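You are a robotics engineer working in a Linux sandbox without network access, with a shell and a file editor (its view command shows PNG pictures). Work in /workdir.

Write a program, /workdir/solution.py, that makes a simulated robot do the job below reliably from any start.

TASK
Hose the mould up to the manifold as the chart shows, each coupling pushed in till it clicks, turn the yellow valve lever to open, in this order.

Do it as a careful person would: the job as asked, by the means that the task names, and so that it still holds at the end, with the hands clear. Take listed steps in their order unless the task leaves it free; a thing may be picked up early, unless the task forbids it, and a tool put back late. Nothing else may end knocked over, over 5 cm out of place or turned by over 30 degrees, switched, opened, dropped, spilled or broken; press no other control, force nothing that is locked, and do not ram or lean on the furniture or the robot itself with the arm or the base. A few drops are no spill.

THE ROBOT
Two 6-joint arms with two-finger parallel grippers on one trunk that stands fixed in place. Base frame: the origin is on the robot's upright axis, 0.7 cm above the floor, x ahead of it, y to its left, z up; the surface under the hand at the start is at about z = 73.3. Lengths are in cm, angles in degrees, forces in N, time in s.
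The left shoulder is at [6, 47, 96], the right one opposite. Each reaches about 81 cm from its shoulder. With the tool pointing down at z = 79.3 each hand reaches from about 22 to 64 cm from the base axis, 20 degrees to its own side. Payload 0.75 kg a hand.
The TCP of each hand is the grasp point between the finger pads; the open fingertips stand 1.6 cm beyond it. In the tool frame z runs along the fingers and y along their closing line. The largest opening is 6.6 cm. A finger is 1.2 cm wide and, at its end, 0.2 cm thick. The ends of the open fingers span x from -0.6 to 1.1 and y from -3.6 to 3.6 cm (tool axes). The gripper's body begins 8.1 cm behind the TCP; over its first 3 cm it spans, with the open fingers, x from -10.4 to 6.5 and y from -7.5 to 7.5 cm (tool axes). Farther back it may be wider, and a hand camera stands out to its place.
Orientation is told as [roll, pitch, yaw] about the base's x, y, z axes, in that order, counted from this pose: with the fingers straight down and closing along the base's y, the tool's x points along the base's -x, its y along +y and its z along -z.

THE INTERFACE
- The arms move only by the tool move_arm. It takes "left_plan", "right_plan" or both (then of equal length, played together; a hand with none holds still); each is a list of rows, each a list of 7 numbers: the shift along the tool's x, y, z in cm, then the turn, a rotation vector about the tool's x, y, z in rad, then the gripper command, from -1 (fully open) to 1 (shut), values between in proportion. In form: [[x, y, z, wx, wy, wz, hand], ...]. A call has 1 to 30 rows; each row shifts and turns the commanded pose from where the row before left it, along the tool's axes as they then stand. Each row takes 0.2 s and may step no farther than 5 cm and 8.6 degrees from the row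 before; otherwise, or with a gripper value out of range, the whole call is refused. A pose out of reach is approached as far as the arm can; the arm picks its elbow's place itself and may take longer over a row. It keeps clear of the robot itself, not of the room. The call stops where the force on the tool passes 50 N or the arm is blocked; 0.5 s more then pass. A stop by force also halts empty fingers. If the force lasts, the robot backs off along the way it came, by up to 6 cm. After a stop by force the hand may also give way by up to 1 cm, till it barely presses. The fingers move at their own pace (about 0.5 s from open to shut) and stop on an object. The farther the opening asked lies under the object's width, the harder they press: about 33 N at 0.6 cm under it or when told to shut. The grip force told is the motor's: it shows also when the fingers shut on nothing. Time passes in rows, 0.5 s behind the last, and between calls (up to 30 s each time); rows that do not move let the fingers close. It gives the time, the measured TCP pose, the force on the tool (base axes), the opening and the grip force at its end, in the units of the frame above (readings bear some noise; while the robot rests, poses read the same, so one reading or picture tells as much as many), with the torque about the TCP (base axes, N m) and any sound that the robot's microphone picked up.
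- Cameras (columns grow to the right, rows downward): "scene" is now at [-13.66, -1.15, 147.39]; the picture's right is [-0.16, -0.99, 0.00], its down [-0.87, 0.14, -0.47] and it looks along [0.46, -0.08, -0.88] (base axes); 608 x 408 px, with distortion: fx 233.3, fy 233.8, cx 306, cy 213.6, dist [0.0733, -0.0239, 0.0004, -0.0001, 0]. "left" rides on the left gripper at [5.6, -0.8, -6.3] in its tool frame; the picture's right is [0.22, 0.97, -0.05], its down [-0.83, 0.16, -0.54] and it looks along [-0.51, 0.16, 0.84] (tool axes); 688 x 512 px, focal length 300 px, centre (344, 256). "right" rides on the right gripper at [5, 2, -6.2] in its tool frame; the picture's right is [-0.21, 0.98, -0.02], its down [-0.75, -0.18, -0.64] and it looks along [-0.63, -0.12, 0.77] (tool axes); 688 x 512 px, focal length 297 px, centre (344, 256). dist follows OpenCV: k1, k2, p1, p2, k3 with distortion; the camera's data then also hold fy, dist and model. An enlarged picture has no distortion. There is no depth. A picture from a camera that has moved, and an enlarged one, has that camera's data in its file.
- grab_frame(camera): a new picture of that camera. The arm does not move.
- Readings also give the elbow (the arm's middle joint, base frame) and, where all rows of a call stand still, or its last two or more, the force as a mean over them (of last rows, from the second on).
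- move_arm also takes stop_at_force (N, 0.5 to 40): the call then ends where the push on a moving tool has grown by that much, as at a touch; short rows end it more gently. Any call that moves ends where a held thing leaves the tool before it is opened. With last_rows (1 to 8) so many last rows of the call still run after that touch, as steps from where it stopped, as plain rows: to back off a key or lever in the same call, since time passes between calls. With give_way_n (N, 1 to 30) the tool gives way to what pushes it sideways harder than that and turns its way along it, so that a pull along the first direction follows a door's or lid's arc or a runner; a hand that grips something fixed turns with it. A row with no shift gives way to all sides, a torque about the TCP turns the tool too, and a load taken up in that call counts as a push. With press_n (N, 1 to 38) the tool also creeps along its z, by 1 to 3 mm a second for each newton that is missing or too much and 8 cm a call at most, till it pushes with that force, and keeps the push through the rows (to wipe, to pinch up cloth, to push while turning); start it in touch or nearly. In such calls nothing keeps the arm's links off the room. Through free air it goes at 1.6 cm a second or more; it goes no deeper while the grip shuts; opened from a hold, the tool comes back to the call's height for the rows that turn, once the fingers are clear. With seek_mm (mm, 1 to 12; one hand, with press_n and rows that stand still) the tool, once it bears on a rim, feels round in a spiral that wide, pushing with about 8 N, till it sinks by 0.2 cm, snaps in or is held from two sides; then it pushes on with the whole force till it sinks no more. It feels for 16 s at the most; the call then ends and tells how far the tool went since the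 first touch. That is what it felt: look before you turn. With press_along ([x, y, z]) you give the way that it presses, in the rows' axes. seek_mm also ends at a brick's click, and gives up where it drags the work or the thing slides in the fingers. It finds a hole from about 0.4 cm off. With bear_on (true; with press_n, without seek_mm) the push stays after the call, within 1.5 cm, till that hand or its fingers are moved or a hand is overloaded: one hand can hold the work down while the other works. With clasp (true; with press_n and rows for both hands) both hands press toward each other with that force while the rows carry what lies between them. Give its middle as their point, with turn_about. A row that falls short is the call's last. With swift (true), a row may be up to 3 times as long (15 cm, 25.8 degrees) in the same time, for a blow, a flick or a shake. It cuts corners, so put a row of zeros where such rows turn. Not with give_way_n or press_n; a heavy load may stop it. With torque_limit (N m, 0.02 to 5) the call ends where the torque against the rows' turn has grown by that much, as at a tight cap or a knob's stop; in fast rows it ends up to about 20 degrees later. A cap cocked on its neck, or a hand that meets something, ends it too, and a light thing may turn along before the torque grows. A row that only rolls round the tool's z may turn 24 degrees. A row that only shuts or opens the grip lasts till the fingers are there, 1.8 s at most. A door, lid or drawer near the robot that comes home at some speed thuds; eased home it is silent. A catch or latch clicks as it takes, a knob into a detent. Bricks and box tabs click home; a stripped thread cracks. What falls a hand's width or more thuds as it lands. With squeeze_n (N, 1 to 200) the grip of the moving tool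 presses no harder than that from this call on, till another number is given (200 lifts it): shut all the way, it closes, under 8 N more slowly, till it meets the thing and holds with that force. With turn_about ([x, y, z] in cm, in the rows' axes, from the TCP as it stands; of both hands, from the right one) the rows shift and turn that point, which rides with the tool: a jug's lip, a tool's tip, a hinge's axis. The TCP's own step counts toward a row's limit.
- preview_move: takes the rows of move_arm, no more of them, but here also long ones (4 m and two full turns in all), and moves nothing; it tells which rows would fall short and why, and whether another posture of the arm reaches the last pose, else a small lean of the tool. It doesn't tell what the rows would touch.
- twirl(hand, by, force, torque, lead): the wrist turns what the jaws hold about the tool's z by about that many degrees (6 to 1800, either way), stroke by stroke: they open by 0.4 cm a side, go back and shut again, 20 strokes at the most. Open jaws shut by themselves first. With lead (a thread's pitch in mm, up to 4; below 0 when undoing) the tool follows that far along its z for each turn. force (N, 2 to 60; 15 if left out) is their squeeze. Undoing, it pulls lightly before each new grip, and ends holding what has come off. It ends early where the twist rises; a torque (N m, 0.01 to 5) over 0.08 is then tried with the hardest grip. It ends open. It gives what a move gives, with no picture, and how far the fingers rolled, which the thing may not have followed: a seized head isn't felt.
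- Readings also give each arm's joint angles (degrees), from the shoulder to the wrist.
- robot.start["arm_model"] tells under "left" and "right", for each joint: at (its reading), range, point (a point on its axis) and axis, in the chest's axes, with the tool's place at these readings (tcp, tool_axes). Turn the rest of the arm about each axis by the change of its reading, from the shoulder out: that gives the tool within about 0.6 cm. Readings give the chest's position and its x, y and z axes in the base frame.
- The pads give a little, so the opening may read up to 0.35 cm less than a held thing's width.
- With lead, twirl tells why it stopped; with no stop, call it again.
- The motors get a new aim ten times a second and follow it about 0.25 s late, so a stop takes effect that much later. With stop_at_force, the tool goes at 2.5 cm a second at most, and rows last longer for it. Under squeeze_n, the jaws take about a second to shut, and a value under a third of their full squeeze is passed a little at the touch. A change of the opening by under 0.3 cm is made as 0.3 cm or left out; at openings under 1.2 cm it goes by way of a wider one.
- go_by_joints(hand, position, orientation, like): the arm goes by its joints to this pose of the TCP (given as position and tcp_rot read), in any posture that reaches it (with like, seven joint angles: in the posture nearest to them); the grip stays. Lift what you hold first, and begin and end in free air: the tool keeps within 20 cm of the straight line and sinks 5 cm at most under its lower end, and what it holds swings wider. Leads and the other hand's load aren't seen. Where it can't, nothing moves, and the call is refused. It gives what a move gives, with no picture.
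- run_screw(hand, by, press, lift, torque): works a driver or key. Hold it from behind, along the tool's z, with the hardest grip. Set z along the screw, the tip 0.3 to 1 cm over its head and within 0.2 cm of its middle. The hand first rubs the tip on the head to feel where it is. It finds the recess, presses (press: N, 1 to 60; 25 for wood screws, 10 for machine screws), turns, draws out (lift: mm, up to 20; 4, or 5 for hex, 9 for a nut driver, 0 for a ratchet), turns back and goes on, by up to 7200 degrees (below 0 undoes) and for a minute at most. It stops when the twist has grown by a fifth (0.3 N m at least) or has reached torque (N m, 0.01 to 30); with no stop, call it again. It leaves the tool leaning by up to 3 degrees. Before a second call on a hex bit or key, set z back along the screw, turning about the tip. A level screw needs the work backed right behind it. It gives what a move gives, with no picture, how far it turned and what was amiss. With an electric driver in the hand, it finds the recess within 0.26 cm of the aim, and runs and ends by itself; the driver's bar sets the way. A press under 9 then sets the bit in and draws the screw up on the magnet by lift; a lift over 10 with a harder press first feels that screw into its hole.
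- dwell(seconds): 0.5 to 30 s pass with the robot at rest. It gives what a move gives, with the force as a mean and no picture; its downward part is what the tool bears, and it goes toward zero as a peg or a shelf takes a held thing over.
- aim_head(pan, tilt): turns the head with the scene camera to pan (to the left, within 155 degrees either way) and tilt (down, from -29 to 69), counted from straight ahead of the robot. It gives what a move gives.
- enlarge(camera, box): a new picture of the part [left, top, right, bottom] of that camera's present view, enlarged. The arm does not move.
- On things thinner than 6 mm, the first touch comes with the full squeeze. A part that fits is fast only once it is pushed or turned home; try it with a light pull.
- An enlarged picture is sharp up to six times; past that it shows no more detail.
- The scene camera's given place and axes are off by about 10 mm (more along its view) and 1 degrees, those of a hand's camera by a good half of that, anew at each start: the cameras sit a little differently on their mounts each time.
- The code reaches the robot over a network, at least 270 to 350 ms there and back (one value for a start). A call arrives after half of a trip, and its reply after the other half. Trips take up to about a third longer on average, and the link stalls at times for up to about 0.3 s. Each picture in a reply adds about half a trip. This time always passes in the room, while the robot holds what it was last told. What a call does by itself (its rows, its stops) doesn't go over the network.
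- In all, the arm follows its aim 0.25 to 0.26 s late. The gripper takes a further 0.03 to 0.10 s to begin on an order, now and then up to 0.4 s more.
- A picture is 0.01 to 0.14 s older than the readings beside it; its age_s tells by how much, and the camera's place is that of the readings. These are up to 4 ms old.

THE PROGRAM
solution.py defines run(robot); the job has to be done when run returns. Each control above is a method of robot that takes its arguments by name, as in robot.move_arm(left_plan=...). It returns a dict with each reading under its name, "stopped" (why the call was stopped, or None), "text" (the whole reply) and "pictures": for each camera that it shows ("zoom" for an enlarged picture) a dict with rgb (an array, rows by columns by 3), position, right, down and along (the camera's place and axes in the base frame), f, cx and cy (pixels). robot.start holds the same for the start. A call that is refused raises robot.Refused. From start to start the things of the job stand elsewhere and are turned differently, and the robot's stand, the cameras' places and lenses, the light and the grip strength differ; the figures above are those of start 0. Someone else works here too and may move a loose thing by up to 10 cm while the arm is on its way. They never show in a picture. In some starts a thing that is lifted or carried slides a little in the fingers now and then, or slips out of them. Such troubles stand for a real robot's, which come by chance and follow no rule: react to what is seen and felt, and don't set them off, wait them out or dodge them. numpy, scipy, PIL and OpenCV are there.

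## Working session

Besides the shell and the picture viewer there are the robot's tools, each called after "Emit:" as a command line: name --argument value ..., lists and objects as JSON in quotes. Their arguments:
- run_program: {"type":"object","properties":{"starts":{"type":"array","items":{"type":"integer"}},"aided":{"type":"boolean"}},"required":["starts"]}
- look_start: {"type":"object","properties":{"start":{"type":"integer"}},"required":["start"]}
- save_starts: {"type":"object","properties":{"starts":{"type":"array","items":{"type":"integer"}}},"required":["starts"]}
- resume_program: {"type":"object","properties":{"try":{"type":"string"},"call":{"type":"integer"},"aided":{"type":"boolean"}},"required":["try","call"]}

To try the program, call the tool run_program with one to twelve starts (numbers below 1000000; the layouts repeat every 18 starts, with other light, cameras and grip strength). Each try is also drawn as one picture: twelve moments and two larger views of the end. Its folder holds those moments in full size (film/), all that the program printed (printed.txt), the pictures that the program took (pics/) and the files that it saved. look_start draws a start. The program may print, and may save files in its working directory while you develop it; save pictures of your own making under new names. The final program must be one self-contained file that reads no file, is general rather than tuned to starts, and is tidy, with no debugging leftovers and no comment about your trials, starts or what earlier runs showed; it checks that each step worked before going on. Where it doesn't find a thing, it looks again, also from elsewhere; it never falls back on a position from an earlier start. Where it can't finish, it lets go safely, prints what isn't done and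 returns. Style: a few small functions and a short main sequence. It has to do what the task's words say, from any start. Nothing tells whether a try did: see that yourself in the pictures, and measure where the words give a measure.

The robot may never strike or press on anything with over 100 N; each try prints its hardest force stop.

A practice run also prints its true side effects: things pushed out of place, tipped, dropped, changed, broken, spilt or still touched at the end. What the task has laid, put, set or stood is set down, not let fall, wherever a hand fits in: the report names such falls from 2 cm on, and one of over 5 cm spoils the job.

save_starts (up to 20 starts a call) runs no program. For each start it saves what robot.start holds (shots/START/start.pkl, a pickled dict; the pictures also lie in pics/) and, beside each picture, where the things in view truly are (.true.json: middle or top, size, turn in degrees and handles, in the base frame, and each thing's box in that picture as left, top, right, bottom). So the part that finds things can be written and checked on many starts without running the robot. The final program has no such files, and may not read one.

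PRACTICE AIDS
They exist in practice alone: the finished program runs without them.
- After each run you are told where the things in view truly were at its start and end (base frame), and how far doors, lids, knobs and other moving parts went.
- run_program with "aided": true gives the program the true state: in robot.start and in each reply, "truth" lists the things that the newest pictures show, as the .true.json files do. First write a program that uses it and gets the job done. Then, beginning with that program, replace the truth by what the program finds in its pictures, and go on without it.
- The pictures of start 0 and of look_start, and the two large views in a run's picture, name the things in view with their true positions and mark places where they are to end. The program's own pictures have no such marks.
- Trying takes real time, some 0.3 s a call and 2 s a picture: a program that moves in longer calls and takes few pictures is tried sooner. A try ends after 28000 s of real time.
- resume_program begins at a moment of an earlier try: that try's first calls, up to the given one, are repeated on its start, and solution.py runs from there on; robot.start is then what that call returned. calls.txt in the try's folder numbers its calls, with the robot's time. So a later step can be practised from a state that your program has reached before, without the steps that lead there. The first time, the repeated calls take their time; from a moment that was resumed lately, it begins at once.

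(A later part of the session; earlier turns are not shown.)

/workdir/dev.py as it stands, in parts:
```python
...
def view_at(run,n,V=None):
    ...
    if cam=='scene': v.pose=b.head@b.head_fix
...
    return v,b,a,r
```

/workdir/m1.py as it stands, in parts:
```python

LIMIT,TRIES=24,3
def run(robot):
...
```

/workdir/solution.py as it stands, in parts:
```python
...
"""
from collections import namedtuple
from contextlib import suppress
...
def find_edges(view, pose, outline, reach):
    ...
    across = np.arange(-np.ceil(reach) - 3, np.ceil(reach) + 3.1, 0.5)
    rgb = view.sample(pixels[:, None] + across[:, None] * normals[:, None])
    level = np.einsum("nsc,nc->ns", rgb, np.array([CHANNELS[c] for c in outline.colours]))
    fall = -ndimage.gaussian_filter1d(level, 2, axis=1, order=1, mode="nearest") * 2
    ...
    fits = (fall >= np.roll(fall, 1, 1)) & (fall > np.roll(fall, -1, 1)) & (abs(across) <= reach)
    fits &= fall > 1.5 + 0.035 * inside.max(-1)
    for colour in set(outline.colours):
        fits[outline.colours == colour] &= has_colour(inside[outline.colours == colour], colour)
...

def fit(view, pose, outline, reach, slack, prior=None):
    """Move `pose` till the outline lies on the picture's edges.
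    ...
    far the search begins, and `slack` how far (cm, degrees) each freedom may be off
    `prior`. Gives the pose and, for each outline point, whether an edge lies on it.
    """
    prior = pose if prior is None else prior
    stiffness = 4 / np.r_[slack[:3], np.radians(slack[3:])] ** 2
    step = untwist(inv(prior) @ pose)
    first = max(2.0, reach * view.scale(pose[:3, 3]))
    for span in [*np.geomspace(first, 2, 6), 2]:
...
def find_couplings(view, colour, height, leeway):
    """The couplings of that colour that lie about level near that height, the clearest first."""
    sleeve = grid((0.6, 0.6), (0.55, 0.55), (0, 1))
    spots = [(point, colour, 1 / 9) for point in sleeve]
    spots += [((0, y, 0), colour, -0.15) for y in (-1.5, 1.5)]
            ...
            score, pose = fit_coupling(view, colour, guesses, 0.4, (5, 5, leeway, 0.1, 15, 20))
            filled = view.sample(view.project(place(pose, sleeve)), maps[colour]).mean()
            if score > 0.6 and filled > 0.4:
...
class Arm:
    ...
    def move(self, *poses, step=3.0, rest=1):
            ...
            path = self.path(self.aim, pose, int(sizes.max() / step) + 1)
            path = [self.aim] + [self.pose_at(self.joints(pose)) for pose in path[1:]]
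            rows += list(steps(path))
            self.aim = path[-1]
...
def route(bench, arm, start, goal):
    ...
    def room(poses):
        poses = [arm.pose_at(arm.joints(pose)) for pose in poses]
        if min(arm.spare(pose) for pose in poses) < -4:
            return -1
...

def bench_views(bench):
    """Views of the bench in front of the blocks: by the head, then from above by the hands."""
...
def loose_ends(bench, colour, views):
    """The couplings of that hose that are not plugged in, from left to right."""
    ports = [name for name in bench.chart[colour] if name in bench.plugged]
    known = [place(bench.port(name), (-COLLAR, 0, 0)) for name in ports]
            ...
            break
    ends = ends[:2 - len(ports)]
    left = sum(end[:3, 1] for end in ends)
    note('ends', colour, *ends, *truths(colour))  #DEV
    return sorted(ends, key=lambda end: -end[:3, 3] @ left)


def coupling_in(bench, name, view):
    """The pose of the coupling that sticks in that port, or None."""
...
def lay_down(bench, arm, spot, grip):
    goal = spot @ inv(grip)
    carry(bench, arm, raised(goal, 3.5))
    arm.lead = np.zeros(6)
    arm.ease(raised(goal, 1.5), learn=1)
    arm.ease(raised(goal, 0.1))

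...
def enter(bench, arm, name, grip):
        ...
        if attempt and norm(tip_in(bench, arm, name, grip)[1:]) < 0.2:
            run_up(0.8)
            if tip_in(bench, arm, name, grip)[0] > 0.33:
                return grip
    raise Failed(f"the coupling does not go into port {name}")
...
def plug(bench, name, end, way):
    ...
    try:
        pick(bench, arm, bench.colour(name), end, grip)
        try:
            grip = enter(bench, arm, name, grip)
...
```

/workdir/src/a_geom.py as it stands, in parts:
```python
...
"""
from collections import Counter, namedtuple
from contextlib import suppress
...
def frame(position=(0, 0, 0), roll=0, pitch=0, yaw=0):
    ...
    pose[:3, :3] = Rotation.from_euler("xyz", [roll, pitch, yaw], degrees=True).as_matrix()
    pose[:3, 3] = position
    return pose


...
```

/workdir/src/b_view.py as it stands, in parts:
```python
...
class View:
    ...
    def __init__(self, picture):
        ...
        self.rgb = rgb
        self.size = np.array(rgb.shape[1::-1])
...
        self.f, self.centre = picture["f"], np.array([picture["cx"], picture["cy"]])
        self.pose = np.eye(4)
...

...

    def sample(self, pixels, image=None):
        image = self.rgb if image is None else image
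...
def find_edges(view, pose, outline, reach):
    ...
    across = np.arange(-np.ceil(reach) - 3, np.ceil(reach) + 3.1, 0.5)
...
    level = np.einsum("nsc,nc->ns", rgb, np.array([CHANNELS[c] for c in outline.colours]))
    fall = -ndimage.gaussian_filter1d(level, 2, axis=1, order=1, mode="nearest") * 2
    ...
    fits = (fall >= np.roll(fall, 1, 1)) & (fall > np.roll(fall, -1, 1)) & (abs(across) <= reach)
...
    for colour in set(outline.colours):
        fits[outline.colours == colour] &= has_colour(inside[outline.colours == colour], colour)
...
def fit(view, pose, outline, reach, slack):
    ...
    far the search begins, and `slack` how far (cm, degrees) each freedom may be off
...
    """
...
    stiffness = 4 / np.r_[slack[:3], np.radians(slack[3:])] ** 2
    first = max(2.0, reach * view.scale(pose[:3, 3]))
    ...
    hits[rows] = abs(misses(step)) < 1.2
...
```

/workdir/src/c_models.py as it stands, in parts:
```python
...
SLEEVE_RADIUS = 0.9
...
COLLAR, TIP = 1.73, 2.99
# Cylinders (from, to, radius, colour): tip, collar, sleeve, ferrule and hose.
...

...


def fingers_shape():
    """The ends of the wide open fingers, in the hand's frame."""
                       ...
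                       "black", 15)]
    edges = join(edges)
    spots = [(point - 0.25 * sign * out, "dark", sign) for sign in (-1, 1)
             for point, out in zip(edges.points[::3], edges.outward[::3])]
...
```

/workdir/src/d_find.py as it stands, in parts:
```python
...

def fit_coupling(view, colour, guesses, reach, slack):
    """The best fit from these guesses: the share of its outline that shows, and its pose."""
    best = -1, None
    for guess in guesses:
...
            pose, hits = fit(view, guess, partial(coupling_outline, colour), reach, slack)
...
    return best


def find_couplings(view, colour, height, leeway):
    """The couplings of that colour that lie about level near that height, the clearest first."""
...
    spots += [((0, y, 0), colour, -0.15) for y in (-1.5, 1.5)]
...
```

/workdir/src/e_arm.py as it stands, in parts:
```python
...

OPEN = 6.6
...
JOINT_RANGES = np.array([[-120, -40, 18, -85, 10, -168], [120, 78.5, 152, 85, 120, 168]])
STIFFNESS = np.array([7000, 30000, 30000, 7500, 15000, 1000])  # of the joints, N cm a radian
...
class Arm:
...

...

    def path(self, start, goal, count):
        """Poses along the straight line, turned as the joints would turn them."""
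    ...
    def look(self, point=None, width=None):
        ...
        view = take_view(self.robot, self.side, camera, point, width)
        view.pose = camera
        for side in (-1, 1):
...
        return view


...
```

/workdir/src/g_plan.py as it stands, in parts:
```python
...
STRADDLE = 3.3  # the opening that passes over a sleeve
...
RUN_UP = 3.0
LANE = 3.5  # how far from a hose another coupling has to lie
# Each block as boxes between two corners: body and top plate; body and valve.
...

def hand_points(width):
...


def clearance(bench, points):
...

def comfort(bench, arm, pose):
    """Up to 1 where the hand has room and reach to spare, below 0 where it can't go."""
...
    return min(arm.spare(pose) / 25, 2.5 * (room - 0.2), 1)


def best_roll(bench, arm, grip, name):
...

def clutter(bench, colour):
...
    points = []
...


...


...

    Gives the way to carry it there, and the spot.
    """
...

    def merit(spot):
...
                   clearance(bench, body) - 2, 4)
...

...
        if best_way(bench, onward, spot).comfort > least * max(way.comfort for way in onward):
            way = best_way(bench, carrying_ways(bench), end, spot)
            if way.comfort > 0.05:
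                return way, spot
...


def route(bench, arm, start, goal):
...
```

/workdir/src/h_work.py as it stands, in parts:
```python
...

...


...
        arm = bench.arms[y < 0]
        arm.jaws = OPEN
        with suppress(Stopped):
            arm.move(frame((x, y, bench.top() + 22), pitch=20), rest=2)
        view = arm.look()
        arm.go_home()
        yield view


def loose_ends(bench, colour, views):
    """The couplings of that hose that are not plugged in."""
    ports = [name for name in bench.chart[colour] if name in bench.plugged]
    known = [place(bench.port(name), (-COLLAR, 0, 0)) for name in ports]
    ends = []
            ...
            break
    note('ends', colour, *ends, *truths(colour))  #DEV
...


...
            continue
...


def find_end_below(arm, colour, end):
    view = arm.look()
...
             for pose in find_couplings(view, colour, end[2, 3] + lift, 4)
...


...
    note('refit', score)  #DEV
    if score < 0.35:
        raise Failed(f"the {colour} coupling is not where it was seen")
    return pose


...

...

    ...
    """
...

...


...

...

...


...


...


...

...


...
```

View /workdir/tmp/m.png

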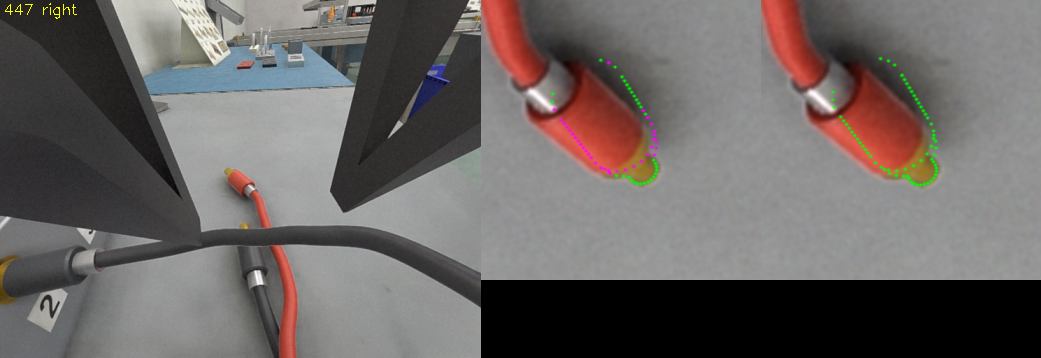

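```bash
cd /workdir && grep -c "def hide" src/b_view.py; python - <<'E'
from sub import *
# --- masks
sub('b','''        self.size = np.array(rgb.shape[1::-1])
''','''        self.size = np.array(rgb.shape[1::-1])
        self.hidden = np.zeros(rgb.shape[:2], np.uint8)
''')
sub('b','''    def sample(self, pixels, image=None):''','''    def hide(self, points):
        """Leave out the part of the picture that a body with these corners covers."""
        cv2.fillConvexPoly(self.hidden, cv2.convexHull(np.int32(self.project(points))), 1)

    def sample(self, pixels, image=None):''')
sub('b','''    rgb = view.sample(pixels[:, None] + across[:, None] * normals[:, None])
''','''    probes = pixels[:, None] + across[:, None] * normals[:, None]
    rgb = view.sample(probes)
''')
sub('b','''    fits &= fall > 1.5 + 0.035 * inside.max(-1)
''','''    fits &= (fall > 1.5 + 0.035 * inside.max(-1)) & (view.sample(probes, view.hidden) == 0)
''')
sub('b','''    `prior`. Gives the pose and, for each outline point, whether an edge lies on it.
    """
    prior = pose if prior is None else prior
''','''    `pose`. Gives the pose and, for each outline point in sight, whether an edge lies on it.
    """
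    prior, step = pose, np.zeros(6)
''')
sub('b','''    step = untwist(inv(prior) @ pose)
''','')
sub('b','slack, prior=None):','slack):')
sub('b','''    return pose, hits
''','''    return pose, hits[view.sample(view.project(place(pose, edges.points)), view.hidden) == 0]
''')
sub('c','''def fingers_shape():''','''def finger(width, side, ups):
    """Corners of a finger at that opening, so many cm up from its tip, in the hand's frame."""
    return [(x, side * (width / 2 + y), up - 1.4) for up in ups
            for x in (-0.97 - 0.21 * up, 0.09 + 0.35 * up)
            for y in (0.09 * up - 0.04, 0.24 + min(0.43 * up, 2.6))]


def fingers_shape():''')
subdef('d','fit_coupling','''
def fit_coupling(view, colour, guesses, reach, slack):
    """The best fit from these guesses: the share of its outline that shows, and its pose."""
    best = -1, None
    for guess in guesses:
        if best[0] < 0.75:
            pose, hits = fit(view, guess, partial(coupling_outline, colour), reach, slack)
            coloured = has_colour(view.sample(view.project(place(pose, SLEEVE))), colour)
            score = hits.sum() / max(len(hits), 55) * (coloured.mean() > 0.3)
            best = max(best, (score, pose), key=itemgetter(0))
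    return best
''')
sub('d','''    sleeve = grid((0.6, 0.6), (0.55, 0.55), (0, 1))
    spots = [(point, colour, 1 / 9) for point in sleeve]''','''    spots = [(point, colour, 1 / 9) for point in SLEEVE]''')
sub('d','place(pose, sleeve)','place(pose, SLEEVE)')
sub('c','''COLLAR, TIP =''','''SLEEVE = list(product((-0.6, 0, 0.6), (-0.55, 0, 0.55), [0]))
COLLAR, TIP =''')
# --- arm
sub('e','''OPEN = 6.6
''','''OPEN = 6.6
BODY = 18.5  # the robot's own front
# Corners of the hand's rail, bracket and camera.
PALM = [*product((-2.8, 2.8), (-7.5, -5, -2, 2, 5, 7.5), [8.1]),
        *product([10.4], (-2.2, 2.2), [9.6]), *product([-6.5], (-2.5, 2.5), [6.3])]
''')
sub('e','''    def path(self, start''','''    def within_reach(self, pose):
        ahead = max(0, BODY - place(pose, PALM)[:, 0].min())
        return self.pose_at(self.joints(frame((ahead, 0, 0)) @ pose))

    def path(self, start''')
sub('e','''            pose[:3, 3] = position
        return poses
''','''            pose[:3, 3] = position
        return [start, *map(self.within_reach, poses[1:])]
''')
sub('e','''            path = [self.aim] + [self.pose_at(self.joints(pose)) for pose in path[1:]]
''','')
sub('e','''        view.pose = camera
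        return view
''','''        view.pose = camera
        for side in (-1, 1):
            view.hide(place(self.pose(), finger(self["opening"], side, (0, 5))))
        return view
''')
subdef('g','hand_points','''
def hand_points(width):
    return finger(width, 1, range(8)) + finger(width, -1, range(8)) + PALM
''')
subdef('g','comfort','''
def comfort(bench, arm, pose):
    """Up to 1 where the hand has room and reach to spare, below 0 where it can't go."""
    points = place(pose, hand_points(STRADDLE))
    room = min(clearance(bench, points), points[:, 0].min() - BODY)
    return min(arm.spare(pose) / 25, 2.5 * (room - 0.2), 1)
''')
sub('g','''        poses = [arm.pose_at(arm.joints(pose)) for pose in poses]
''','')
subdef('g','clutter','''
def clutter(bench, colour):
    """Points on the bench where other hoses than this one lie, or may hang over it."""
    view = bench.look((38, -5, bench.top()), 95)
    points = []
    for other, names in bench.chart.items():
        if other != colour:
            pixels = np.argwhere(look_map(view, other, 0.8) > 0.6)[::3, ::-1]
            for height in (1, 4) if bench.plugged & set(names) else (1,):
                points.append(view.on_level(pixels, bench.top() + height) - (0, 0, height - 1))
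    return np.concatenate(points)
''')
subdef('g','free_spot','''
def within_length(bench, name, places):
    """Whether the hose for that port surely stretches to these places."""
    exits = {port: place(bench.port(port), (-6, 0, 0)) for port in bench.chart[bench.colour(name)]}
    for port in bench.plugged & set(exits):
        return norm(places - exits[port], axis=1) < max(norm(exits[name] - exits[port]), 24)
    return np.ones(len(places), bool)


def free_spot(bench, end, name):
    """A free spot for that end, out of other hoses' way, from where a hand gets on to its port.

    Gives the way to carry it there, and the spot.
    """
    earlier = list(PORTS)[:list(PORTS).index(name)]
    hoses, lanes = KDTree(clutter(bench, bench.colour(name))), KDTree(lane(bench, earlier))
    margin = -2 if bench.plugged >= set(earlier) else 1

    def merit(spot):
        body = place(spot, [(x, 0, 0) for x in (-3, 0, 2)])
        room = min(hoses.query(body)[0].min(), lanes.query(body[1])[0] - margin,
                   clearance(bench, body) - 2, 4)
        return (6 * room - norm(spot[:3, 3] - place(bench.port(name), (-16, 0, 0)))
                - 0.7 * norm(spot[:3, 3] - end[:3, 3]))

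    places = (45, 0, bench.top() + SLEEVE_RADIUS) + grid((18, 1.5), (45, 1.5), (0, 1))
    spots = [frame(point, yaw=np.clip(heading(pointing(point, point - end[:3, 3])), -most, most))
             for point in places[within_length(bench, name, places)] for most in (20, 50)]
    onward = plugging_ways(bench, name)
    for least, spot in product((0.3, 0.05), sorted(spots, key=merit, reverse=True)[:700]):
        if best_way(bench, onward, spot).comfort > least * max(onward).comfort:
            way = best_way(bench, carrying_ways(bench), end, spot)
            if way.comfort > 0.05:
                return way, spot
    raise Failed("no hand can bring the coupling to a free spot")
''')
sub('g','max(onward).comfort','max(way.comfort for way in onward)')
# --- work
subdef('h','coupling_in','''
def inspect(bench):
    """See where the blocks stand and what is in their ports. Gives the unlatched couplings."""
    unlatched = {}
    for block, pose in bench.blocks.items():
        view = bench.look(place(pose, (-1, 0, 0)), 30)
        seen, hits = fit(view, pose, SHAPES[block].outline, 0.6, (0.5, 0.5, 0.2, 0.1, 0.1, 1))
        note('block', block, inv(pose) @ seen, hits.mean())  #DEV
        if hits.mean() < 0.17:
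            moved = find_block_anywhere(bench.look(pose[:3, 3], 70), block)
            bench.blocks[block] = pose if moved is None else raised(moved, (pose - moved)[2, 3])
            continue
        for name in (name for name in PORTS if PORTS[name][0] == block):
            port = seen @ inv(pose) @ bench.port(name)
            view.hide(place(port, (0.5, 0, 0) + grid((0.8, 0.8), (0.7, 0.7), (0.6, 0.6))))
            guesses = [port @ frame((-COLLAR - out, 0, 0)) for out in (0, 0.6)]
            score, end = fit_coupling(view, bench.colour(name), guesses, 0.3,
                                      (1, 0.2, 0.03, 0.1, 1, 3))
            note('in', name, score, inv(port) @ end @ frame((TIP, 0, 0)))  #DEV
            if score < 0.45 or (inv(port) @ end)[0, 3] < -COLLAR - 0.3:
                if name in bench.plugged: note('LOST', name)  #DEV
                bench.plugged.discard(name)
            if score >= 0.45 and name not in bench.plugged:
                unlatched[name] = bench.port(name) @ inv(port) @ end
    return unlatched
''')
subdef('h','find_end_below','''
def find_end_below(arm, colour, end):
    view = arm.look()
    found = (pose for lift in (0, 1.8, 3.6)
             for pose in find_couplings(view, colour, end[2, 3] + lift, 4)
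             if norm(pose[:3, 3] - end[:3, 3]) < 5 and pose[:3, 0] @ end[:3, 0] > 0.7)
    around = (end @ frame(shift) for shift in sorted(grid((0.7, 0.7), (0.6, 0.6), (0, 1)), key=norm))
    return refit(view, colour, chain(around, found), 0.5)
''')
subdef('h','refit','''
def refit(view, colour, guesses, reach, slack=(1.5, 1.5, 1.5, 0.1, 10, 10)):
    score, pose = fit_coupling(view, colour, guesses, reach, slack)
    note('refit', score)  #DEV
    if score < 0.35:
        raise Failed(f"the {colour} coupling is not where it was seen")
    return pose
''')
subdef('h','pick','''
def pick(bench, arm, colour, end, grip, slide):
    """Take a coupling by its sleeve, looking again at each stage of the way down.

    The fingers come down `slide` cm along it, to push off a hose that hangs over it.
    """
    def above(height, along=slide):
        lift = max(0, bench.top() + SLEEVE_RADIUS - 0.2 - end[2, 3])
        level = raised(pointing(end[:3, 3], end[:3, 0]), lift)
        return level @ frame((along, 0, 0)) @ inv(grip) @ frame((0, 0, height))

    arm.jaws, arm.lead = 5, np.zeros(6)
    hover = above(9, -1.5)
    arm.move(raised(hover, max(0, bench.top() + 20 - hover[2, 3])), hover, rest=2)
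    end = find_end_below(arm, colour, end)
    for height in (5.5, 2.8):
        note('pick', end)  #DEV
        arm.ease(above(height), learn=1)
        end = refit(arm.look(), colour, [end], 0.7)
    arm.grip(STRADDLE)
    if slide:
        arm.ease(above(0.3))
    for _ in range(3):
        miss = arm.ease(above(0, 0), learn=0.5)
        note('down', end, miss, arm['wrist_force'])  #DEV
        if np.all(abs(miss[:3]) < (0.4, 0.5, 0.4)):
            arm.grip(0)
            break
        arm.ease(above(1.5, 0))
    note('opening', arm['opening'])  #DEV
    if not 1.4 < arm["opening"] < 1.9:
        raise Failed(f"the {colour} coupling was not gripped")
''')
sub('h','''    goal = spot @ inv(grip)
    carry(bench, arm, raised(goal, 3.5))
    arm.lead = np.zeros(6)
    arm.ease(raised(goal, 1.5), learn=1)
    arm.ease(raised(goal, 0.1))''','''    goal = raised(spot, max(0, bench.top() + SLEEVE_RADIUS - spot[2, 3])) @ inv(grip)
    carry(bench, arm, raised(goal, 4))
    arm.lead = np.zeros(6)
    arm.ease(raised(goal, 2), learn=1)
    miss = arm.ease(raised(goal, 0.7))  #DEV
    note('laid', miss, arm['wrist_force'])  #DEV''')
subdef('h','sight','''
def sight(bench, arm, name, grip, reach):
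    """Measure the held coupling and its port in one picture. Gives the grip."""
    block = PORTS[name][0]
    held = arm.pose() @ frame(grip[:3, 3] * (1, 0, 1), pitch=np.degrees(-np.arcsin(grip[2, 0])))
    view = arm.look(place(held, (1.5, 0, 0)), 12)
    guesses = (held @ frame((x, 0, z), pitch=pitch)
               for pitch, z, x in product((0, -12, 12), (0, -0.4, 0.4), (0, -0.6, 0.6)))
    held = refit(view, bench.colour(name), guesses, reach, (1.5, 0.1, 1.5, 0.1, 10, 1))
    pose, hits = fit(view, bench.blocks[block], SHAPES[block].outline, reach,
                     (reach, reach, reach, 0.3, 0.3, 0.3))
    note('sight', inv(arm.pose()) @ held, pose, hits.sum())  #DEV
    if hits.sum() < 20:
        raise Failed(f"port {name} is not where it was seen")
    bench.blocks[block] = pose
    return inv(arm.pose()) @ held
''')
sub('h','''            run_up(0.8)
            if tip_in(bench, arm, name, grip)[0] > 0.33:
                return grip''','''            run_up(0.9)
            depth, *aside = tip_in(bench, arm, name, grip)
            if depth > 0.28 + 0.4 * norm(aside):
                return grip''')
sub('h','''    with suppress(Stopped):
        for force in range(6, 52, 3):
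            advance = (tip_in(bench, arm, name, grip)[0] - entered) * port[:3, 0]
            arm.press(frame(advance) @ start, port[:3, 3], force * port[:3, 0])
            note('push', force, inv(port) @ arm.pose() @ grip @ frame((TIP, 0, 0)), arm['wrist_force'])  #DEV
            if "snap" in arm.sounds or norm(tip_in(bench, arm, name, grip) - (1.2, 0, 0)) > 1:
                break
    arm.move(arm.pose(), step=1)
    if "snap" not in arm.sounds:
        raise Failed(f"the coupling did not click in port {name}")
    bench.plugged.add(name)''','''    for force in range(8, 50, 4):
        advance = (tip_in(bench, arm, name, grip)[0] - entered) * port[:3, 0]
        with suppress(Stopped):
            arm.press(frame(advance) @ start, port[:3, 3], force * port[:3, 0])
        note('push', force, inv(port) @ arm.pose() @ grip @ frame((TIP, 0, 0)), arm['wrist_force'])  #DEV
        if "snap" in arm.sounds or norm(tip_in(bench, arm, name, grip) - (1.1, 0, 0)) > 1:
            break
    with suppress(Stopped):
        arm.move(arm.pose(), step=1)
    if "snap" not in arm.sounds:
        raise Failed(f"the coupling did not click in port {name}")
    bench.plugged.add(name)''')
subdef('h','plug','''
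def plug(bench, name, end, way, slide):
    """Bring a loose end to its port; lay it back where that fails."""
    _, arm, grip = way
    try:
        pick(bench, arm, bench.colour(name), end, grip, slide)
        try:
            grip = enter(bench, arm, name, grip)
            push_home(bench, arm, name, grip)
        except Failed:
            arm.move(arm.pose() @ grip @ frame((-2.5, 0, 0)) @ inv(grip), step=0.6)
            if arm["opening"] > 0.5 and tip_in(bench, arm, name, grip)[0] < 0:
                lay_down(bench, arm, end, grip)
            raise
    finally:
        withdraw(bench, arm)
''')
sub('h','''        pick(bench, arm, bench.colour(name), end, grip)
        push_home''','''        pick(bench, arm, bench.colour(name), end, grip, 0)
        push_home''')
subdef('h','shift','''
def shift(bench, name, end, slide):
    """Move the end that is meant for that port to a better spot on the bench."""
    (_, arm, grip), spot = free_spot(bench, end, name)
    note('SHIFT', bench.colour(name), name, arm.side, grip, end, spot)  #DEV
    try:
        pick(bench, arm, bench.colour(name), end, grip, slide)
        lay_down(bench, arm, spot, grip)
    finally:
        withdraw(bench, arm)
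''')
subdef('h','bench_views','''
def head_views(bench):
    middle = np.mean([place(bench.port(name), (-10, 0, -PORT_HEIGHT)) for name in PORTS], axis=0)
    for point, width in (middle, 66), ((45, -32, middle[2]), 62), ((45, 28, middle[2]), 62), (middle, 40):
        yield bench.look(point, width)


def hand_views(bench):
    for x, y in product((32, 44), (-10, 10, -30, 30)):
        arm = bench.arms[y < 0]
        arm.jaws = OPEN
        with suppress(Stopped):
            arm.move(frame((x, y, bench.top() + 22), pitch=20), rest=2)
        view = arm.look()
        arm.go_home()
        yield view
''')
subdef('h','work_toward','''
def clear_lane(bench, name, slide):
    """Move another hose's end from where this port's hose will hang. Tells if there was one."""
    order, ports = list(PORTS), bench.chart[bench.colour(name)]
    near = [port for port in ports if abs(order.index(port) - order.index(name)) <= 1]
    lanes, view = KDTree(lane(bench, near)), next(head_views(bench))
    for colour, names in bench.chart.items():
        later = [port for port in names if port not in bench.plugged | set(ports)]
        for end in loose_ends(bench, colour, [view]) if later else []:
            if lanes.query(end[:3, 3])[0] < LANE:
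                shift(bench, later[0], end, slide)
                return True
    return False


def work_toward(bench, name, failures):
    """Plug an end into that port, or bring it nearer where no hand reaches both."""
    ends = loose_ends(bench, bench.colour(name), chain(head_views(bench), hand_views(bench)))
    if not ends:
        raise Failed(f"the {bench.colour(name)} coupling was not found")
    ways, front = plugging_ways(bench, name), place(bench.port(name), (-12, 0, 0))
    ends.sort(key=lambda end: (best_way(bench, ways, end).comfort < 0.05,
                               best_way(bench, carrying_ways(bench), end).comfort < 0.05,
                               norm(end[:3, 3] - front)))
    end, slide = ends[failures // 2 % len(ends)], SLIDES[failures % 3]
    way = best_way(bench, ways, end)
    note('PLAN', bench.colour(name), name, way.arm and way.arm.side, way.comfort, way.grip)  #DEV
    if way.comfort < 0.05:
        shift(bench, name, end, slide)
    else:
        plug(bench, name, end, way, slide)
''')
subdef('h','hose_up','''
def hose_up(bench):
    """Plug the ports from left to right, so that the long outer hose is closed last."""
    failures, clearings = Counter(), Counter()
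    for _ in range(LIMIT):
        snapshot(bench)  #DEV
        unlatched = inspect(bench)
        waiting = [name for name in PORTS if name not in bench.plugged and failures[name] < TRIES]
        if not waiting:
            break
        name = waiting[0]
        try:
            clearings[name] += 1
            if name in unlatched:
                push_again(bench, name, unlatched[name])
            elif clearings[name] > 2 or not clear_lane(bench, name, SLIDES[failures[name] % 3]):
                work_toward(bench, name, failures[name])
        except Failed as why:
            failures[name] += 1
            print(f"Port {name}: {why}.")
            note('FAILED', str(why)[:60])  #DEV
''')
sub('h','''    ends = ends[:2 - len(ports)]
    left = sum(end[:3, 1] for end in ends)
    note('ends', colour, *ends, *truths(colour))  #DEV
    return sorted(ends, key=lambda end: -end[:3, 3] @ left)''','''    note('ends', colour, *ends, *truths(colour))  #DEV
    return ends[:2 - len(ports)]''')
sub('h',', from left to right."""\n    ports','."""\n    ports')
sub('g','RUN_UP = 3.0\n','SLIDES = (0, -3.5, 3)\nRUN_UP = 3.0\n')
sub('a','import namedtuple','import Counter, namedtuple')
E
sed -i "s|    else: a=b.arms\[cam=='right'\]; a.reply=r; v.pose=a.pose()@a.mount|    else: a=b.arms[cam=='right']; a.reply=r; v.pose=a.pose()@a.mount; [v.hide(place(a.pose(),finger(a['opening'],s,(0,5)))) for s in(-1,1)]|" dev.py
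cat > t6.py <<'E'
# re-run the in-hand sighting offline: t6.py cols run:n:port:tilt ...
from dev import *
from plot import sheet
import dev
ims=[]
for a in sys.argv[2:]:
    k,n,name,tilt=a.split(':'); v,b,arm,r=view_at(runpath(k),int(n)); arm.look=lambda *x:v; dev.VERB=True
    g=sight(b,arm,name,GRIPS[int(tilt)],.6); v.rgb=255*(v.rgb.clip(0)/255)**.7; v.rgb[v.hidden>0]*=(1,1.3,.8)
    im=draw(v,[(arm.pose()@g,partial(coupling_outline,b.colour(name)),None),(b.blocks[PORTS[name][0]],SHAPES[PORTS[name][0]].outline,None)])[::-1,::-1]; ims.append(im[30:490,120:560])
sheet('tmp/m.png',ims,int(sys.argv[1]))
E
rm -f tmp/m.png; python t6.py 3 15.2:111:FLOW:16 15.2:149:FLOW:16 15.2:273:1:22 15.2:54:RETURN:16 15.2:372:2:4 15.2:402:3:16
```

```text
0
refit 0.2727272727272727Traceback (most recent call last):
  File "/workdir/t6.py", line 8, in <module>
    g=sight(b,arm,name,GRIPS[int(tilt)],.6); v.rgb=255*(v.rgb.clip(0)/255)**.7; v.rgb[v.hidden>0]*=(1,1.3,.8)
  File "/workdir/src/h_work.py", line 154, in sight
    held = refit(view, bench.colour(name), guesses, reach, (1.5, 0.1, 1.5, 0.1, 10, 1))
  File "/workdir/src/h_work.py", line 78, in refit
    raise Failed(f"the {colour} coupling is not where it was seen")
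dev.Failed: the blue coupling is not where it was seen
```

View /workdir/tmp/m.png

```text
The path /workdir/tmp/m.png does not exist. Please provide a valid path.
```

```bash
cd /workdir && sed -i 's|^ims=\[\]|ims=[]\ndef refit(view,colour,guesses,reach,slack):\n    s,p=fit_coupling(view,colour,guesses,reach,slack); print("score",round(s,2)); return p\ndev.refit=refit|' t6.py; rm -f tmp/m.png; python t6.py 3 15.2:111:FLOW:16 15.2:149:FLOW:16 15.2:273:1:22 15.2:54:RETURN:16 15.2:372:2:4 15.2:402:3:16
```

```text
score 0.27
sight [-0.29 -0.03 -0.91  0.07 15.83  0.26] [49.51 -1.3  80.17  0.01  0.12 -4.37] 55
score 0.31
sight [-0.42 -0.04 -0.9  -0.01 14.74 -0.05] [49.5  -1.29 80.16  0.23 -0.09 -4.01] 64
score 0.33
sight [-0.55 -0.04 -1.19  0.12 21.63  0.31] [ 51.06 -25.21  80.01   0.11   0.12  -9.58] 82
score 0.35
sight [-0.48  0.03 -1.37  0.23 15.19  0.86] [49.66 -1.26 80.16 -0.2   0.02 -3.98] 148
score 0.44
sight [-0.71 -0.04 -0.73 -0.07  6.05 -0.8 ] [ 51.06 -25.19  80.05   0.04  -0.02  -9.38] 84
score 0.38
sight [-0.69 -0.04 -0.78 -0.1  15.04 -0.39] [ 51.07 -25.19  79.97   0.19   0.47  -9.3 ] 74
```

View /workdir/tmp/m.png

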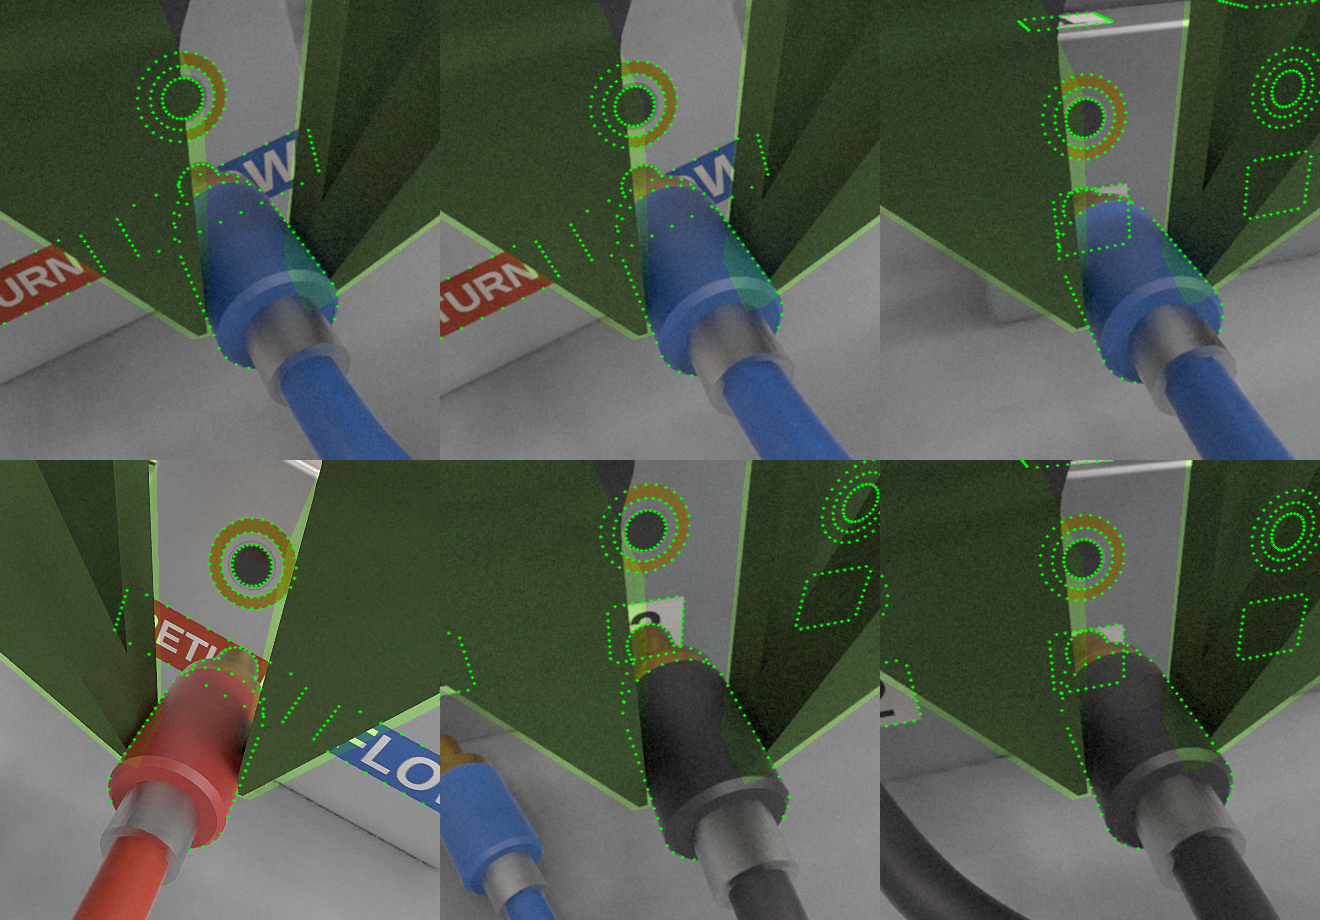

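```bash
cd /workdir && python - <<'E'
from sub import *
sub('e','''            view.hide(place(self.pose(), finger(self["opening"], side, (0, 5))))
''','''            if self.jaws or side * self.mount[1, 3] > self["opening"] / 2:
                view.hide(place(self.pose(), finger(self["opening"], side, (0, 5))))
''')
sub('c','''(-0.97 - 0.21 * up, 0.09 + 0.35 * up)
            for y in (0.09 * up - 0.04, 0.24''','''(-0.95 - 0.21 * up, 0.07 + 0.35 * up)
            for y in (0.1 * up - 0.01, 0.22''')
sub('c','''        edges = join(edges)
        clear = np.ones(len(edges.points), bool)''','''        if radius == SLEEVE_RADIUS and eye[0] < -0.5 * norm(eye):
            foot = circle((start, 0, 0), parts[-2][2] + 0.001, shade, count=24)
            seen.append([field[foot.outward @ eye > 2] for field in foot._replace(outward=-foot.outward)])
        edges = join(edges)
        clear = np.ones(len(edges.points), bool)''')
E
rm -f tmp/m.png; python t6.py 3 15.2:111:FLOW:16 15.2:149:FLOW:16 15.2:273:1:22 15.2:54:RETURN:16 15.2:372:2:4 15.2:402:3:16
```

```text
score 0.31
sight [-0.22 -0.07 -1.07  0.18 10.72  0.78] [49.51 -1.31 80.18  0.02  0.11 -4.37] 68
score 0.38
sight [-0.42 -0.04 -0.9  -0.04 14.83 -0.11] [49.5  -1.29 80.16  0.2  -0.09 -4.  ] 77
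score 0.38
sight [-0.49 -0.08 -1.32  0.23 17.68  0.96] [ 51.06 -25.2   80.01   0.12   0.14  -9.55] 93
score 0.42
sight [-0.46  0.05 -1.45  0.01 11.68  0.04] [49.67 -1.26 80.16 -0.22  0.04 -4.01] 160
score 0.49
sight [-0.71 -0.04 -0.73 -0.1   6.57 -1.09] [ 51.06 -25.19  80.05   0.01  -0.03  -9.39] 92
score 0.45
sight [-0.68 -0.05 -0.8  -0.1  14.71 -0.38] [ 51.07 -25.18  79.98   0.19   0.47  -9.32] 86
```

View /workdir/tmp/m.png

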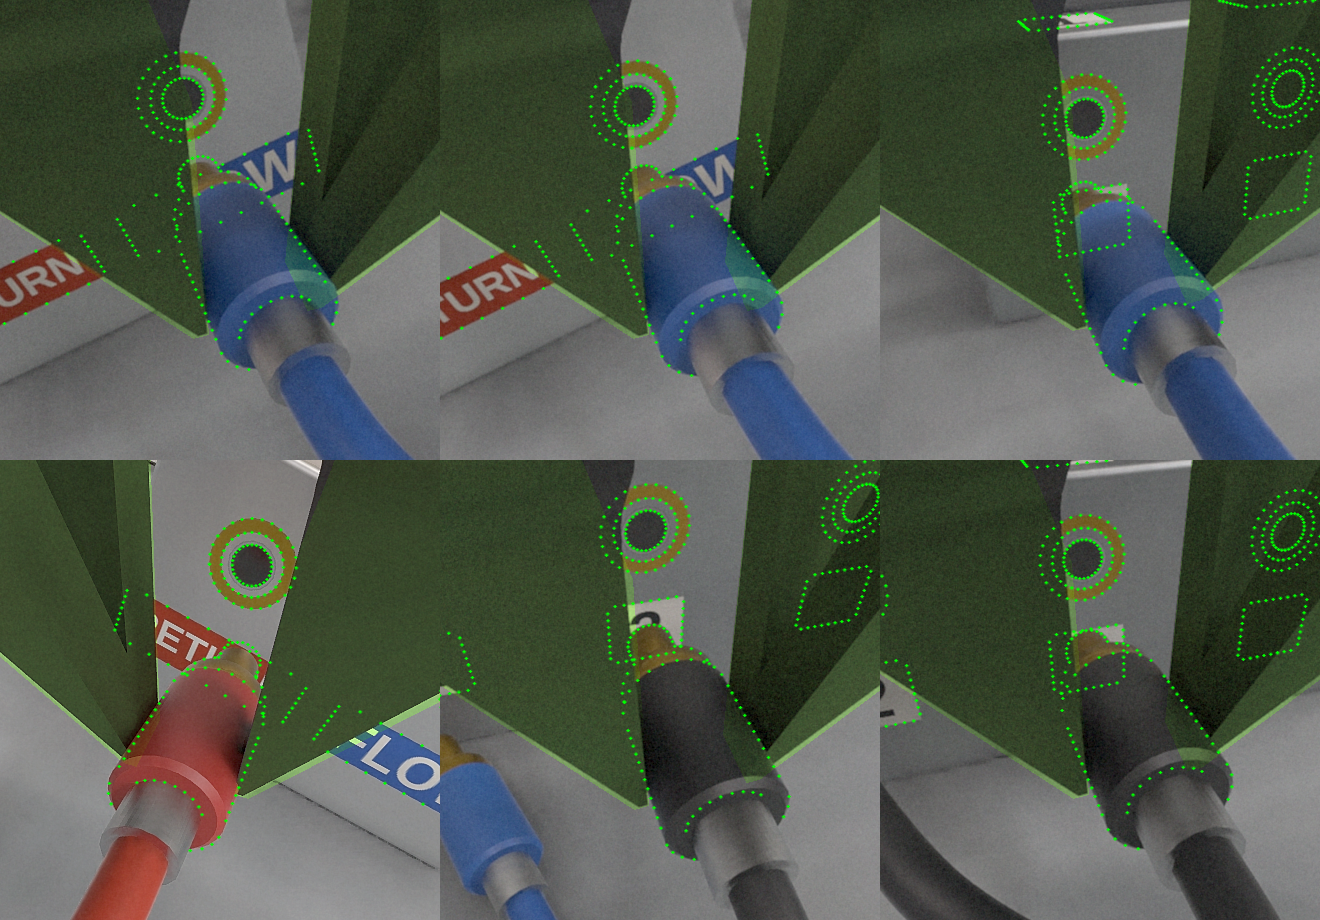

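```bash
cd /workdir && sed -i "s|for s in(-1,1)\]|for s in(-1,1) if a['opening']>2 or s*a.mount[1,3]>a['opening']/2]|" dev.py && python - <<'E'
from sub import *
sub('d','''            best = max(best, (score, pose), key=itemgetter(0))
''','''            if score > best[0] + 0.08:
                best = score, pose
''')
sub('c','''            foot = circle((start, 0, 0), parts[-2][2] + 0.001, shade, count=24)
''','''            foot = circle((FOOT[0], 0, 0), FOOT[1], shade, count=24)
''')
sub('c','COLLAR, TIP =','FOOT = -1.3, 0.6\nCOLLAR, TIP =')
E
cat > t7.py <<'E'
from dev import *
import dev
from multiprocessing import Pool
def groups(ks):
    out=[]
    for k in ks:
      for run in sorted(glob.glob(f'/workdir/runs/{k:03d}_*')):
        N=pickle.load(open(run+'/notes.pkl','rb')); cur=None
        for n in N:
            if n[1]=='PLAN': cur=[run,n[3],n[6],[]]; out.append(cur)
            if n[1]=='sight' and cur and len(cur[3])<4: cur[3].append(n[0])
    return [g for g in out if len(g[3])>=3]
def one(a):
    (run,name,grip,ns),foot=a; dev.FOOT=foot; V=views(run); R=[]
    def refit(view,colour,guesses,reach,slack):
        s,p=fit_coupling(view,colour,list(guesses)[:1],reach,slack); one.s=s; return p
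    dev.refit=refit
    for i,n in enumerate(ns):
        v,b,arm,r=view_at(run,n,V); arm.look=lambda *x:v
        try: grip=sight(b,arm,name,grip,.25 if i else .6)
        except Failed: continue
        R.append([one.s,*place(grip,(TIP,0,0)),six(grip)[4]])
    return np.array(R)
if __name__=='__main__':
    G=groups([15]); P=Pool(2)
    for foot in((-9,.01),(-1.24,.6),(-1.3,.6),(-1.36,.6),(-1.3,.57),(-1.24,.56)):
        R=P.map(one,[(g,foot) for g in G]); print(foot,len(R),'score',np.mean([r[:,0].mean() for r in R]).round(3),min(r[:,0].min() for r in R).round(2),'sd',100*np.mean([r[:,1:].std(0) for r in R],0),100*np.max([r[:,1:].std(0) for r in R],0),np.mean([r[:,1:].mean(0) for r in R],0))
E
time python t7.py
```

```text
(-9, 0.01) 24 score 0.523 0.19 sd [ 1.24  1.    2.   52.43] [  5.35   9.3   20.22 535.35] [ 2.35 -0.03 -1.77 15.13]
(-1.24, 0.6) 24 score 0.441 0.22 sd [ 4.01  1.03  3.6  62.33] [ 14.47   3.58  12.18 253.58] [ 2.26 -0.   -1.73 16.13]
(-1.3, 0.6) 24 score 0.481 0.19 sd [ 3.46  1.2   3.94 66.66] [ 16.05   3.83  43.49 604.58] [ 2.3  -0.01 -1.75 16.21]
(-1.36, 0.6) 24 score 0.547 0.24 sd [ 3.09  0.85  2.08 31.53] [ 16.55   5.11  16.17 236.16] [ 2.32 -0.02 -1.83 17.25]
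(-1.3, 0.57) 24 score 0.519 0.21 sd [ 2.54  0.9   3.47 39.84] [  9.23   3.2   40.52 481.19] [ 2.32 -0.02 -1.78 16.44]
(-1.24, 0.56) 24 score 0.49 0.19 sd [ 3.83  1.09  3.91 74.21] [ 16.44   6.11  43.48 615.39] [ 2.28 -0.   -1.74 16.34]
real	0m25.131s
user	0m46.120s
sys	0m1.015s
```

```bash
cd /workdir && python - <<'E'
from sub import *
sub('c','''        if radius == SLEEVE_RADIUS and eye[0] < -0.5 * norm(eye):
            foot = circle((FOOT[0], 0, 0), FOOT[1], shade, count=24)
            seen.append([field[foot.outward @ eye > 2] for field in foot._replace(outward=-foot.outward)])
''','')
sub('c','FOOT = -1.3, 0.6\n','')
E
python - <<'E'
s=open('/workdir/t7.py').read()
s=s.replace("list(guesses)[:1]","guesses").replace("        R.append([one.s,","""        p,h=fit(v,arm.pose()@grip,partial(coupling_outline,b.colour(name)),.01,(.01,)*6); o=coupling_outline(b.colour(name),place(inv(p),v.pose[:3,3])); k=v.sample(v.project(place(p,o.points)),v.hidden)==0
        v.rgb=255*(v.rgb.clip(0)/255)**.7; im=draw(v,[(p,Outline(*(f[k] for f in o)),h)],1,(220,260))[::-1,::-1].copy(); cv2.putText(im,f'{run[14:]}:{n} {one.s:.2f}',(2,12),0,.42,(0,255,255)); I.append((one.s,im))
        R.append([one.s,""").replace("R=[]\n","R=[]; I=[]\n").replace("return np.array(R)","return np.array(R),min(I,key=itemgetter(0))")
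s=s[:s.index("if __name__")]+"""if __name__=='__main__':
    from plot import sheet
    G=groups(list(map(int,sys.argv[1:]))); R,I=zip(*Pool(2).map(one,[(g,0) for g in G]))
    print(len(R),'score',np.mean([r[:,0].mean() for r in R]).round(3),min(r[:,0].min() for r in R).round(2),'sd',100*np.mean([r[:,1:].std(0) for r in R],0),100*np.max([r[:,1:].std(0) for r in R],0),np.mean([r[:,1:].mean(0) for r in R],0))
    sheet('tmp/m.png',[cv2.resize(i[1],None,fx=1.5,fy=1.5) for i in sorted(I,key=itemgetter(0))[:8]],4)
"""
open('/workdir/t7.py','w').write(s)
E
rm -f tmp/m.png; time python t7.py 15
```

```text
24 score 0.572 0.33 sd [ 1.03  0.63  1.2  30.83] [ 4.77  1.64  6.35 55.66] [ 2.34 -0.02 -1.81 15.93]
real	0m23.951s
user	0m44.328s
sys	0m0.347s
```

View /workdir/tmp/m.png

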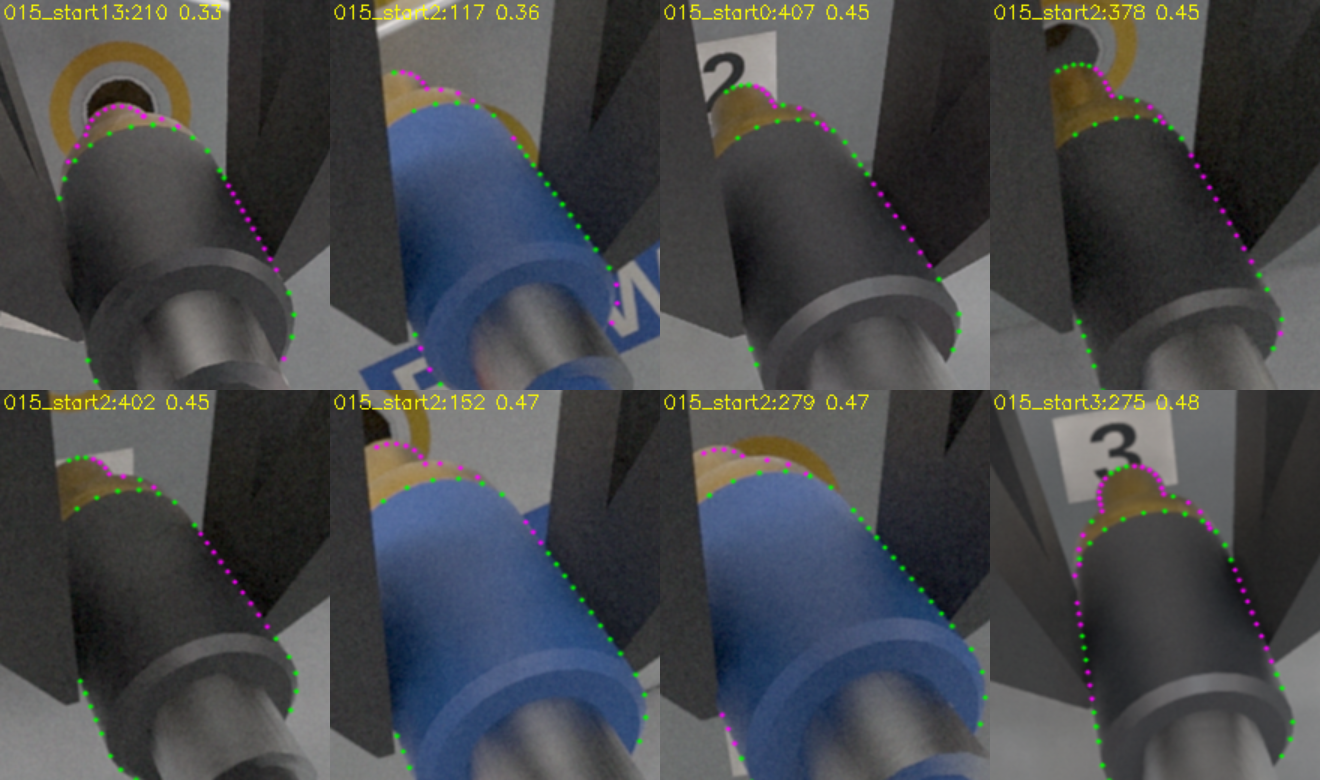

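```bash
cd /workdir && python - <<'E'
from sub import *
sub('h','if score < 0.35:','if score < 0.3:')
E
sed -i 's/LIMIT,TRIES=24,3/LIMIT,TRIES=22,4/' m1.py; ./build.sh m1.py; python - <<'E'
# offline smoke test of the planner
from t2 import *
import dev
for s in (0,2,7,13):
    b,E=mk(s); b.chart={'blue':['FLOW','1'],'black':['2','3'],'red':['RETURN','4']}; dev.clutter=lambda *a:np.array([[0,0,0.]])
    for c,n,pl in(('blue','FLOW',1),('red','4',1),('black','2',3)):
        b.plugged=set(list(PORTS)[:pl])
        for e in E[c]:
            t=time.time()
            try: w,sp=free_spot(b,e,n); print(s,c,six(e)[[0,1,5]],w.arm.side,round(w.comfort,2),six(sp)[[0,1,5]],round(time.time()-t,1))
            except Failed as x: print(s,c,six(e)[[0,1,5]],x,round(time.time()-t,1))
E
```

```text
0 blue [ 40.8  -27.97  -5.  ] right 0.85 [36.  0. 20.] 0.6
0 blue [ 43.3  -43.64  -9.  ] right 0.7 [36.  0. 20.] 0.5
0 red [ 48.71  -0.93 -10.  ] right 0.06 [ 37.5 -25.5 -20. ] 0.4
0 red [ 50.7 -21.8   0. ] right 1.0 [ 52.5 -27.  -20. ] 0.5
0 black [27.4  18.75 60.  ] left 0.21 [ 34.5  -7.5 -50. ] 1.2
0 black [39.86  7.79 32.  ] right 0.55 [ 40.5 -18.  -20. ] 0.7
2 blue [ 35.48 -35.25  38.  ] right 0.63 [34.5 -7.5 20. ] 0.6
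2 blue [ 45.   -45.37  42.  ] right 0.99 [34.5 -7.5 20. ] 0.6
2 red [38.91  5.13 10.  ] right 0.73 [ 34.5 -30.  -20. ] 0.4
2 red [ 31.14 -22.63 -25.  ] right 1.0 [ 31.5 -27.  -20. ] 0.4
2 black [42.76 22.48 33.  ] left 0.29 [ 34.5 -13.5 -50. ] 0.9
2 black [48.03 11.24 23.  ] left 0.29 [ 34.5 -13.5 -50. ] 0.9
7 blue [ 26.73 -23.59  47.  ] right 0.55 [31.5 -9.  20. ] 0.6
7 blue [ 38.85 -36.19  28.  ] right 0.69 [ 34.5 -10.5  20. ] 0.6
7 red [31.65 -7.99 28.  ] right 0.85 [ 46.5 -37.5 -20. ] 0.5
7 red [ 41.95 -27.49  28.  ] right 0.7 [ 46.5 -37.5 -20. ] 0.5
7 black [ 56.81  16.68 -12.  ] left 0.37 [ 36. -12. -50.] 3.4
7 black [56.2   7.34 -6.  ] no hand can bring the coupling to a free spot 9.8
13 blue [ 38.21 -36.32 -11.  ] right 0.7 [33. -9. 20.] 0.6
13 blue [ 32.2  -46.03   4.  ] right 0.55 [31.5 -9.  20. ] 0.6
13 red [ 37.13  -6.74 -23.  ] right 1.0 [ 43.5 -36.  -50. ] 0.5
13 red [ 35.5  -26.64  -8.  ] right 0.88 [ 43.5  -36.   -49.48] 0.5
13 black [39.61 17.32 11.  ] left 0.35 [ 28.5 -13.5 -50. ] 1.2
13 black [41.01  7.53 10.  ] left 0.35 [ 28.5 -13.5 -50. ] 1.3
```

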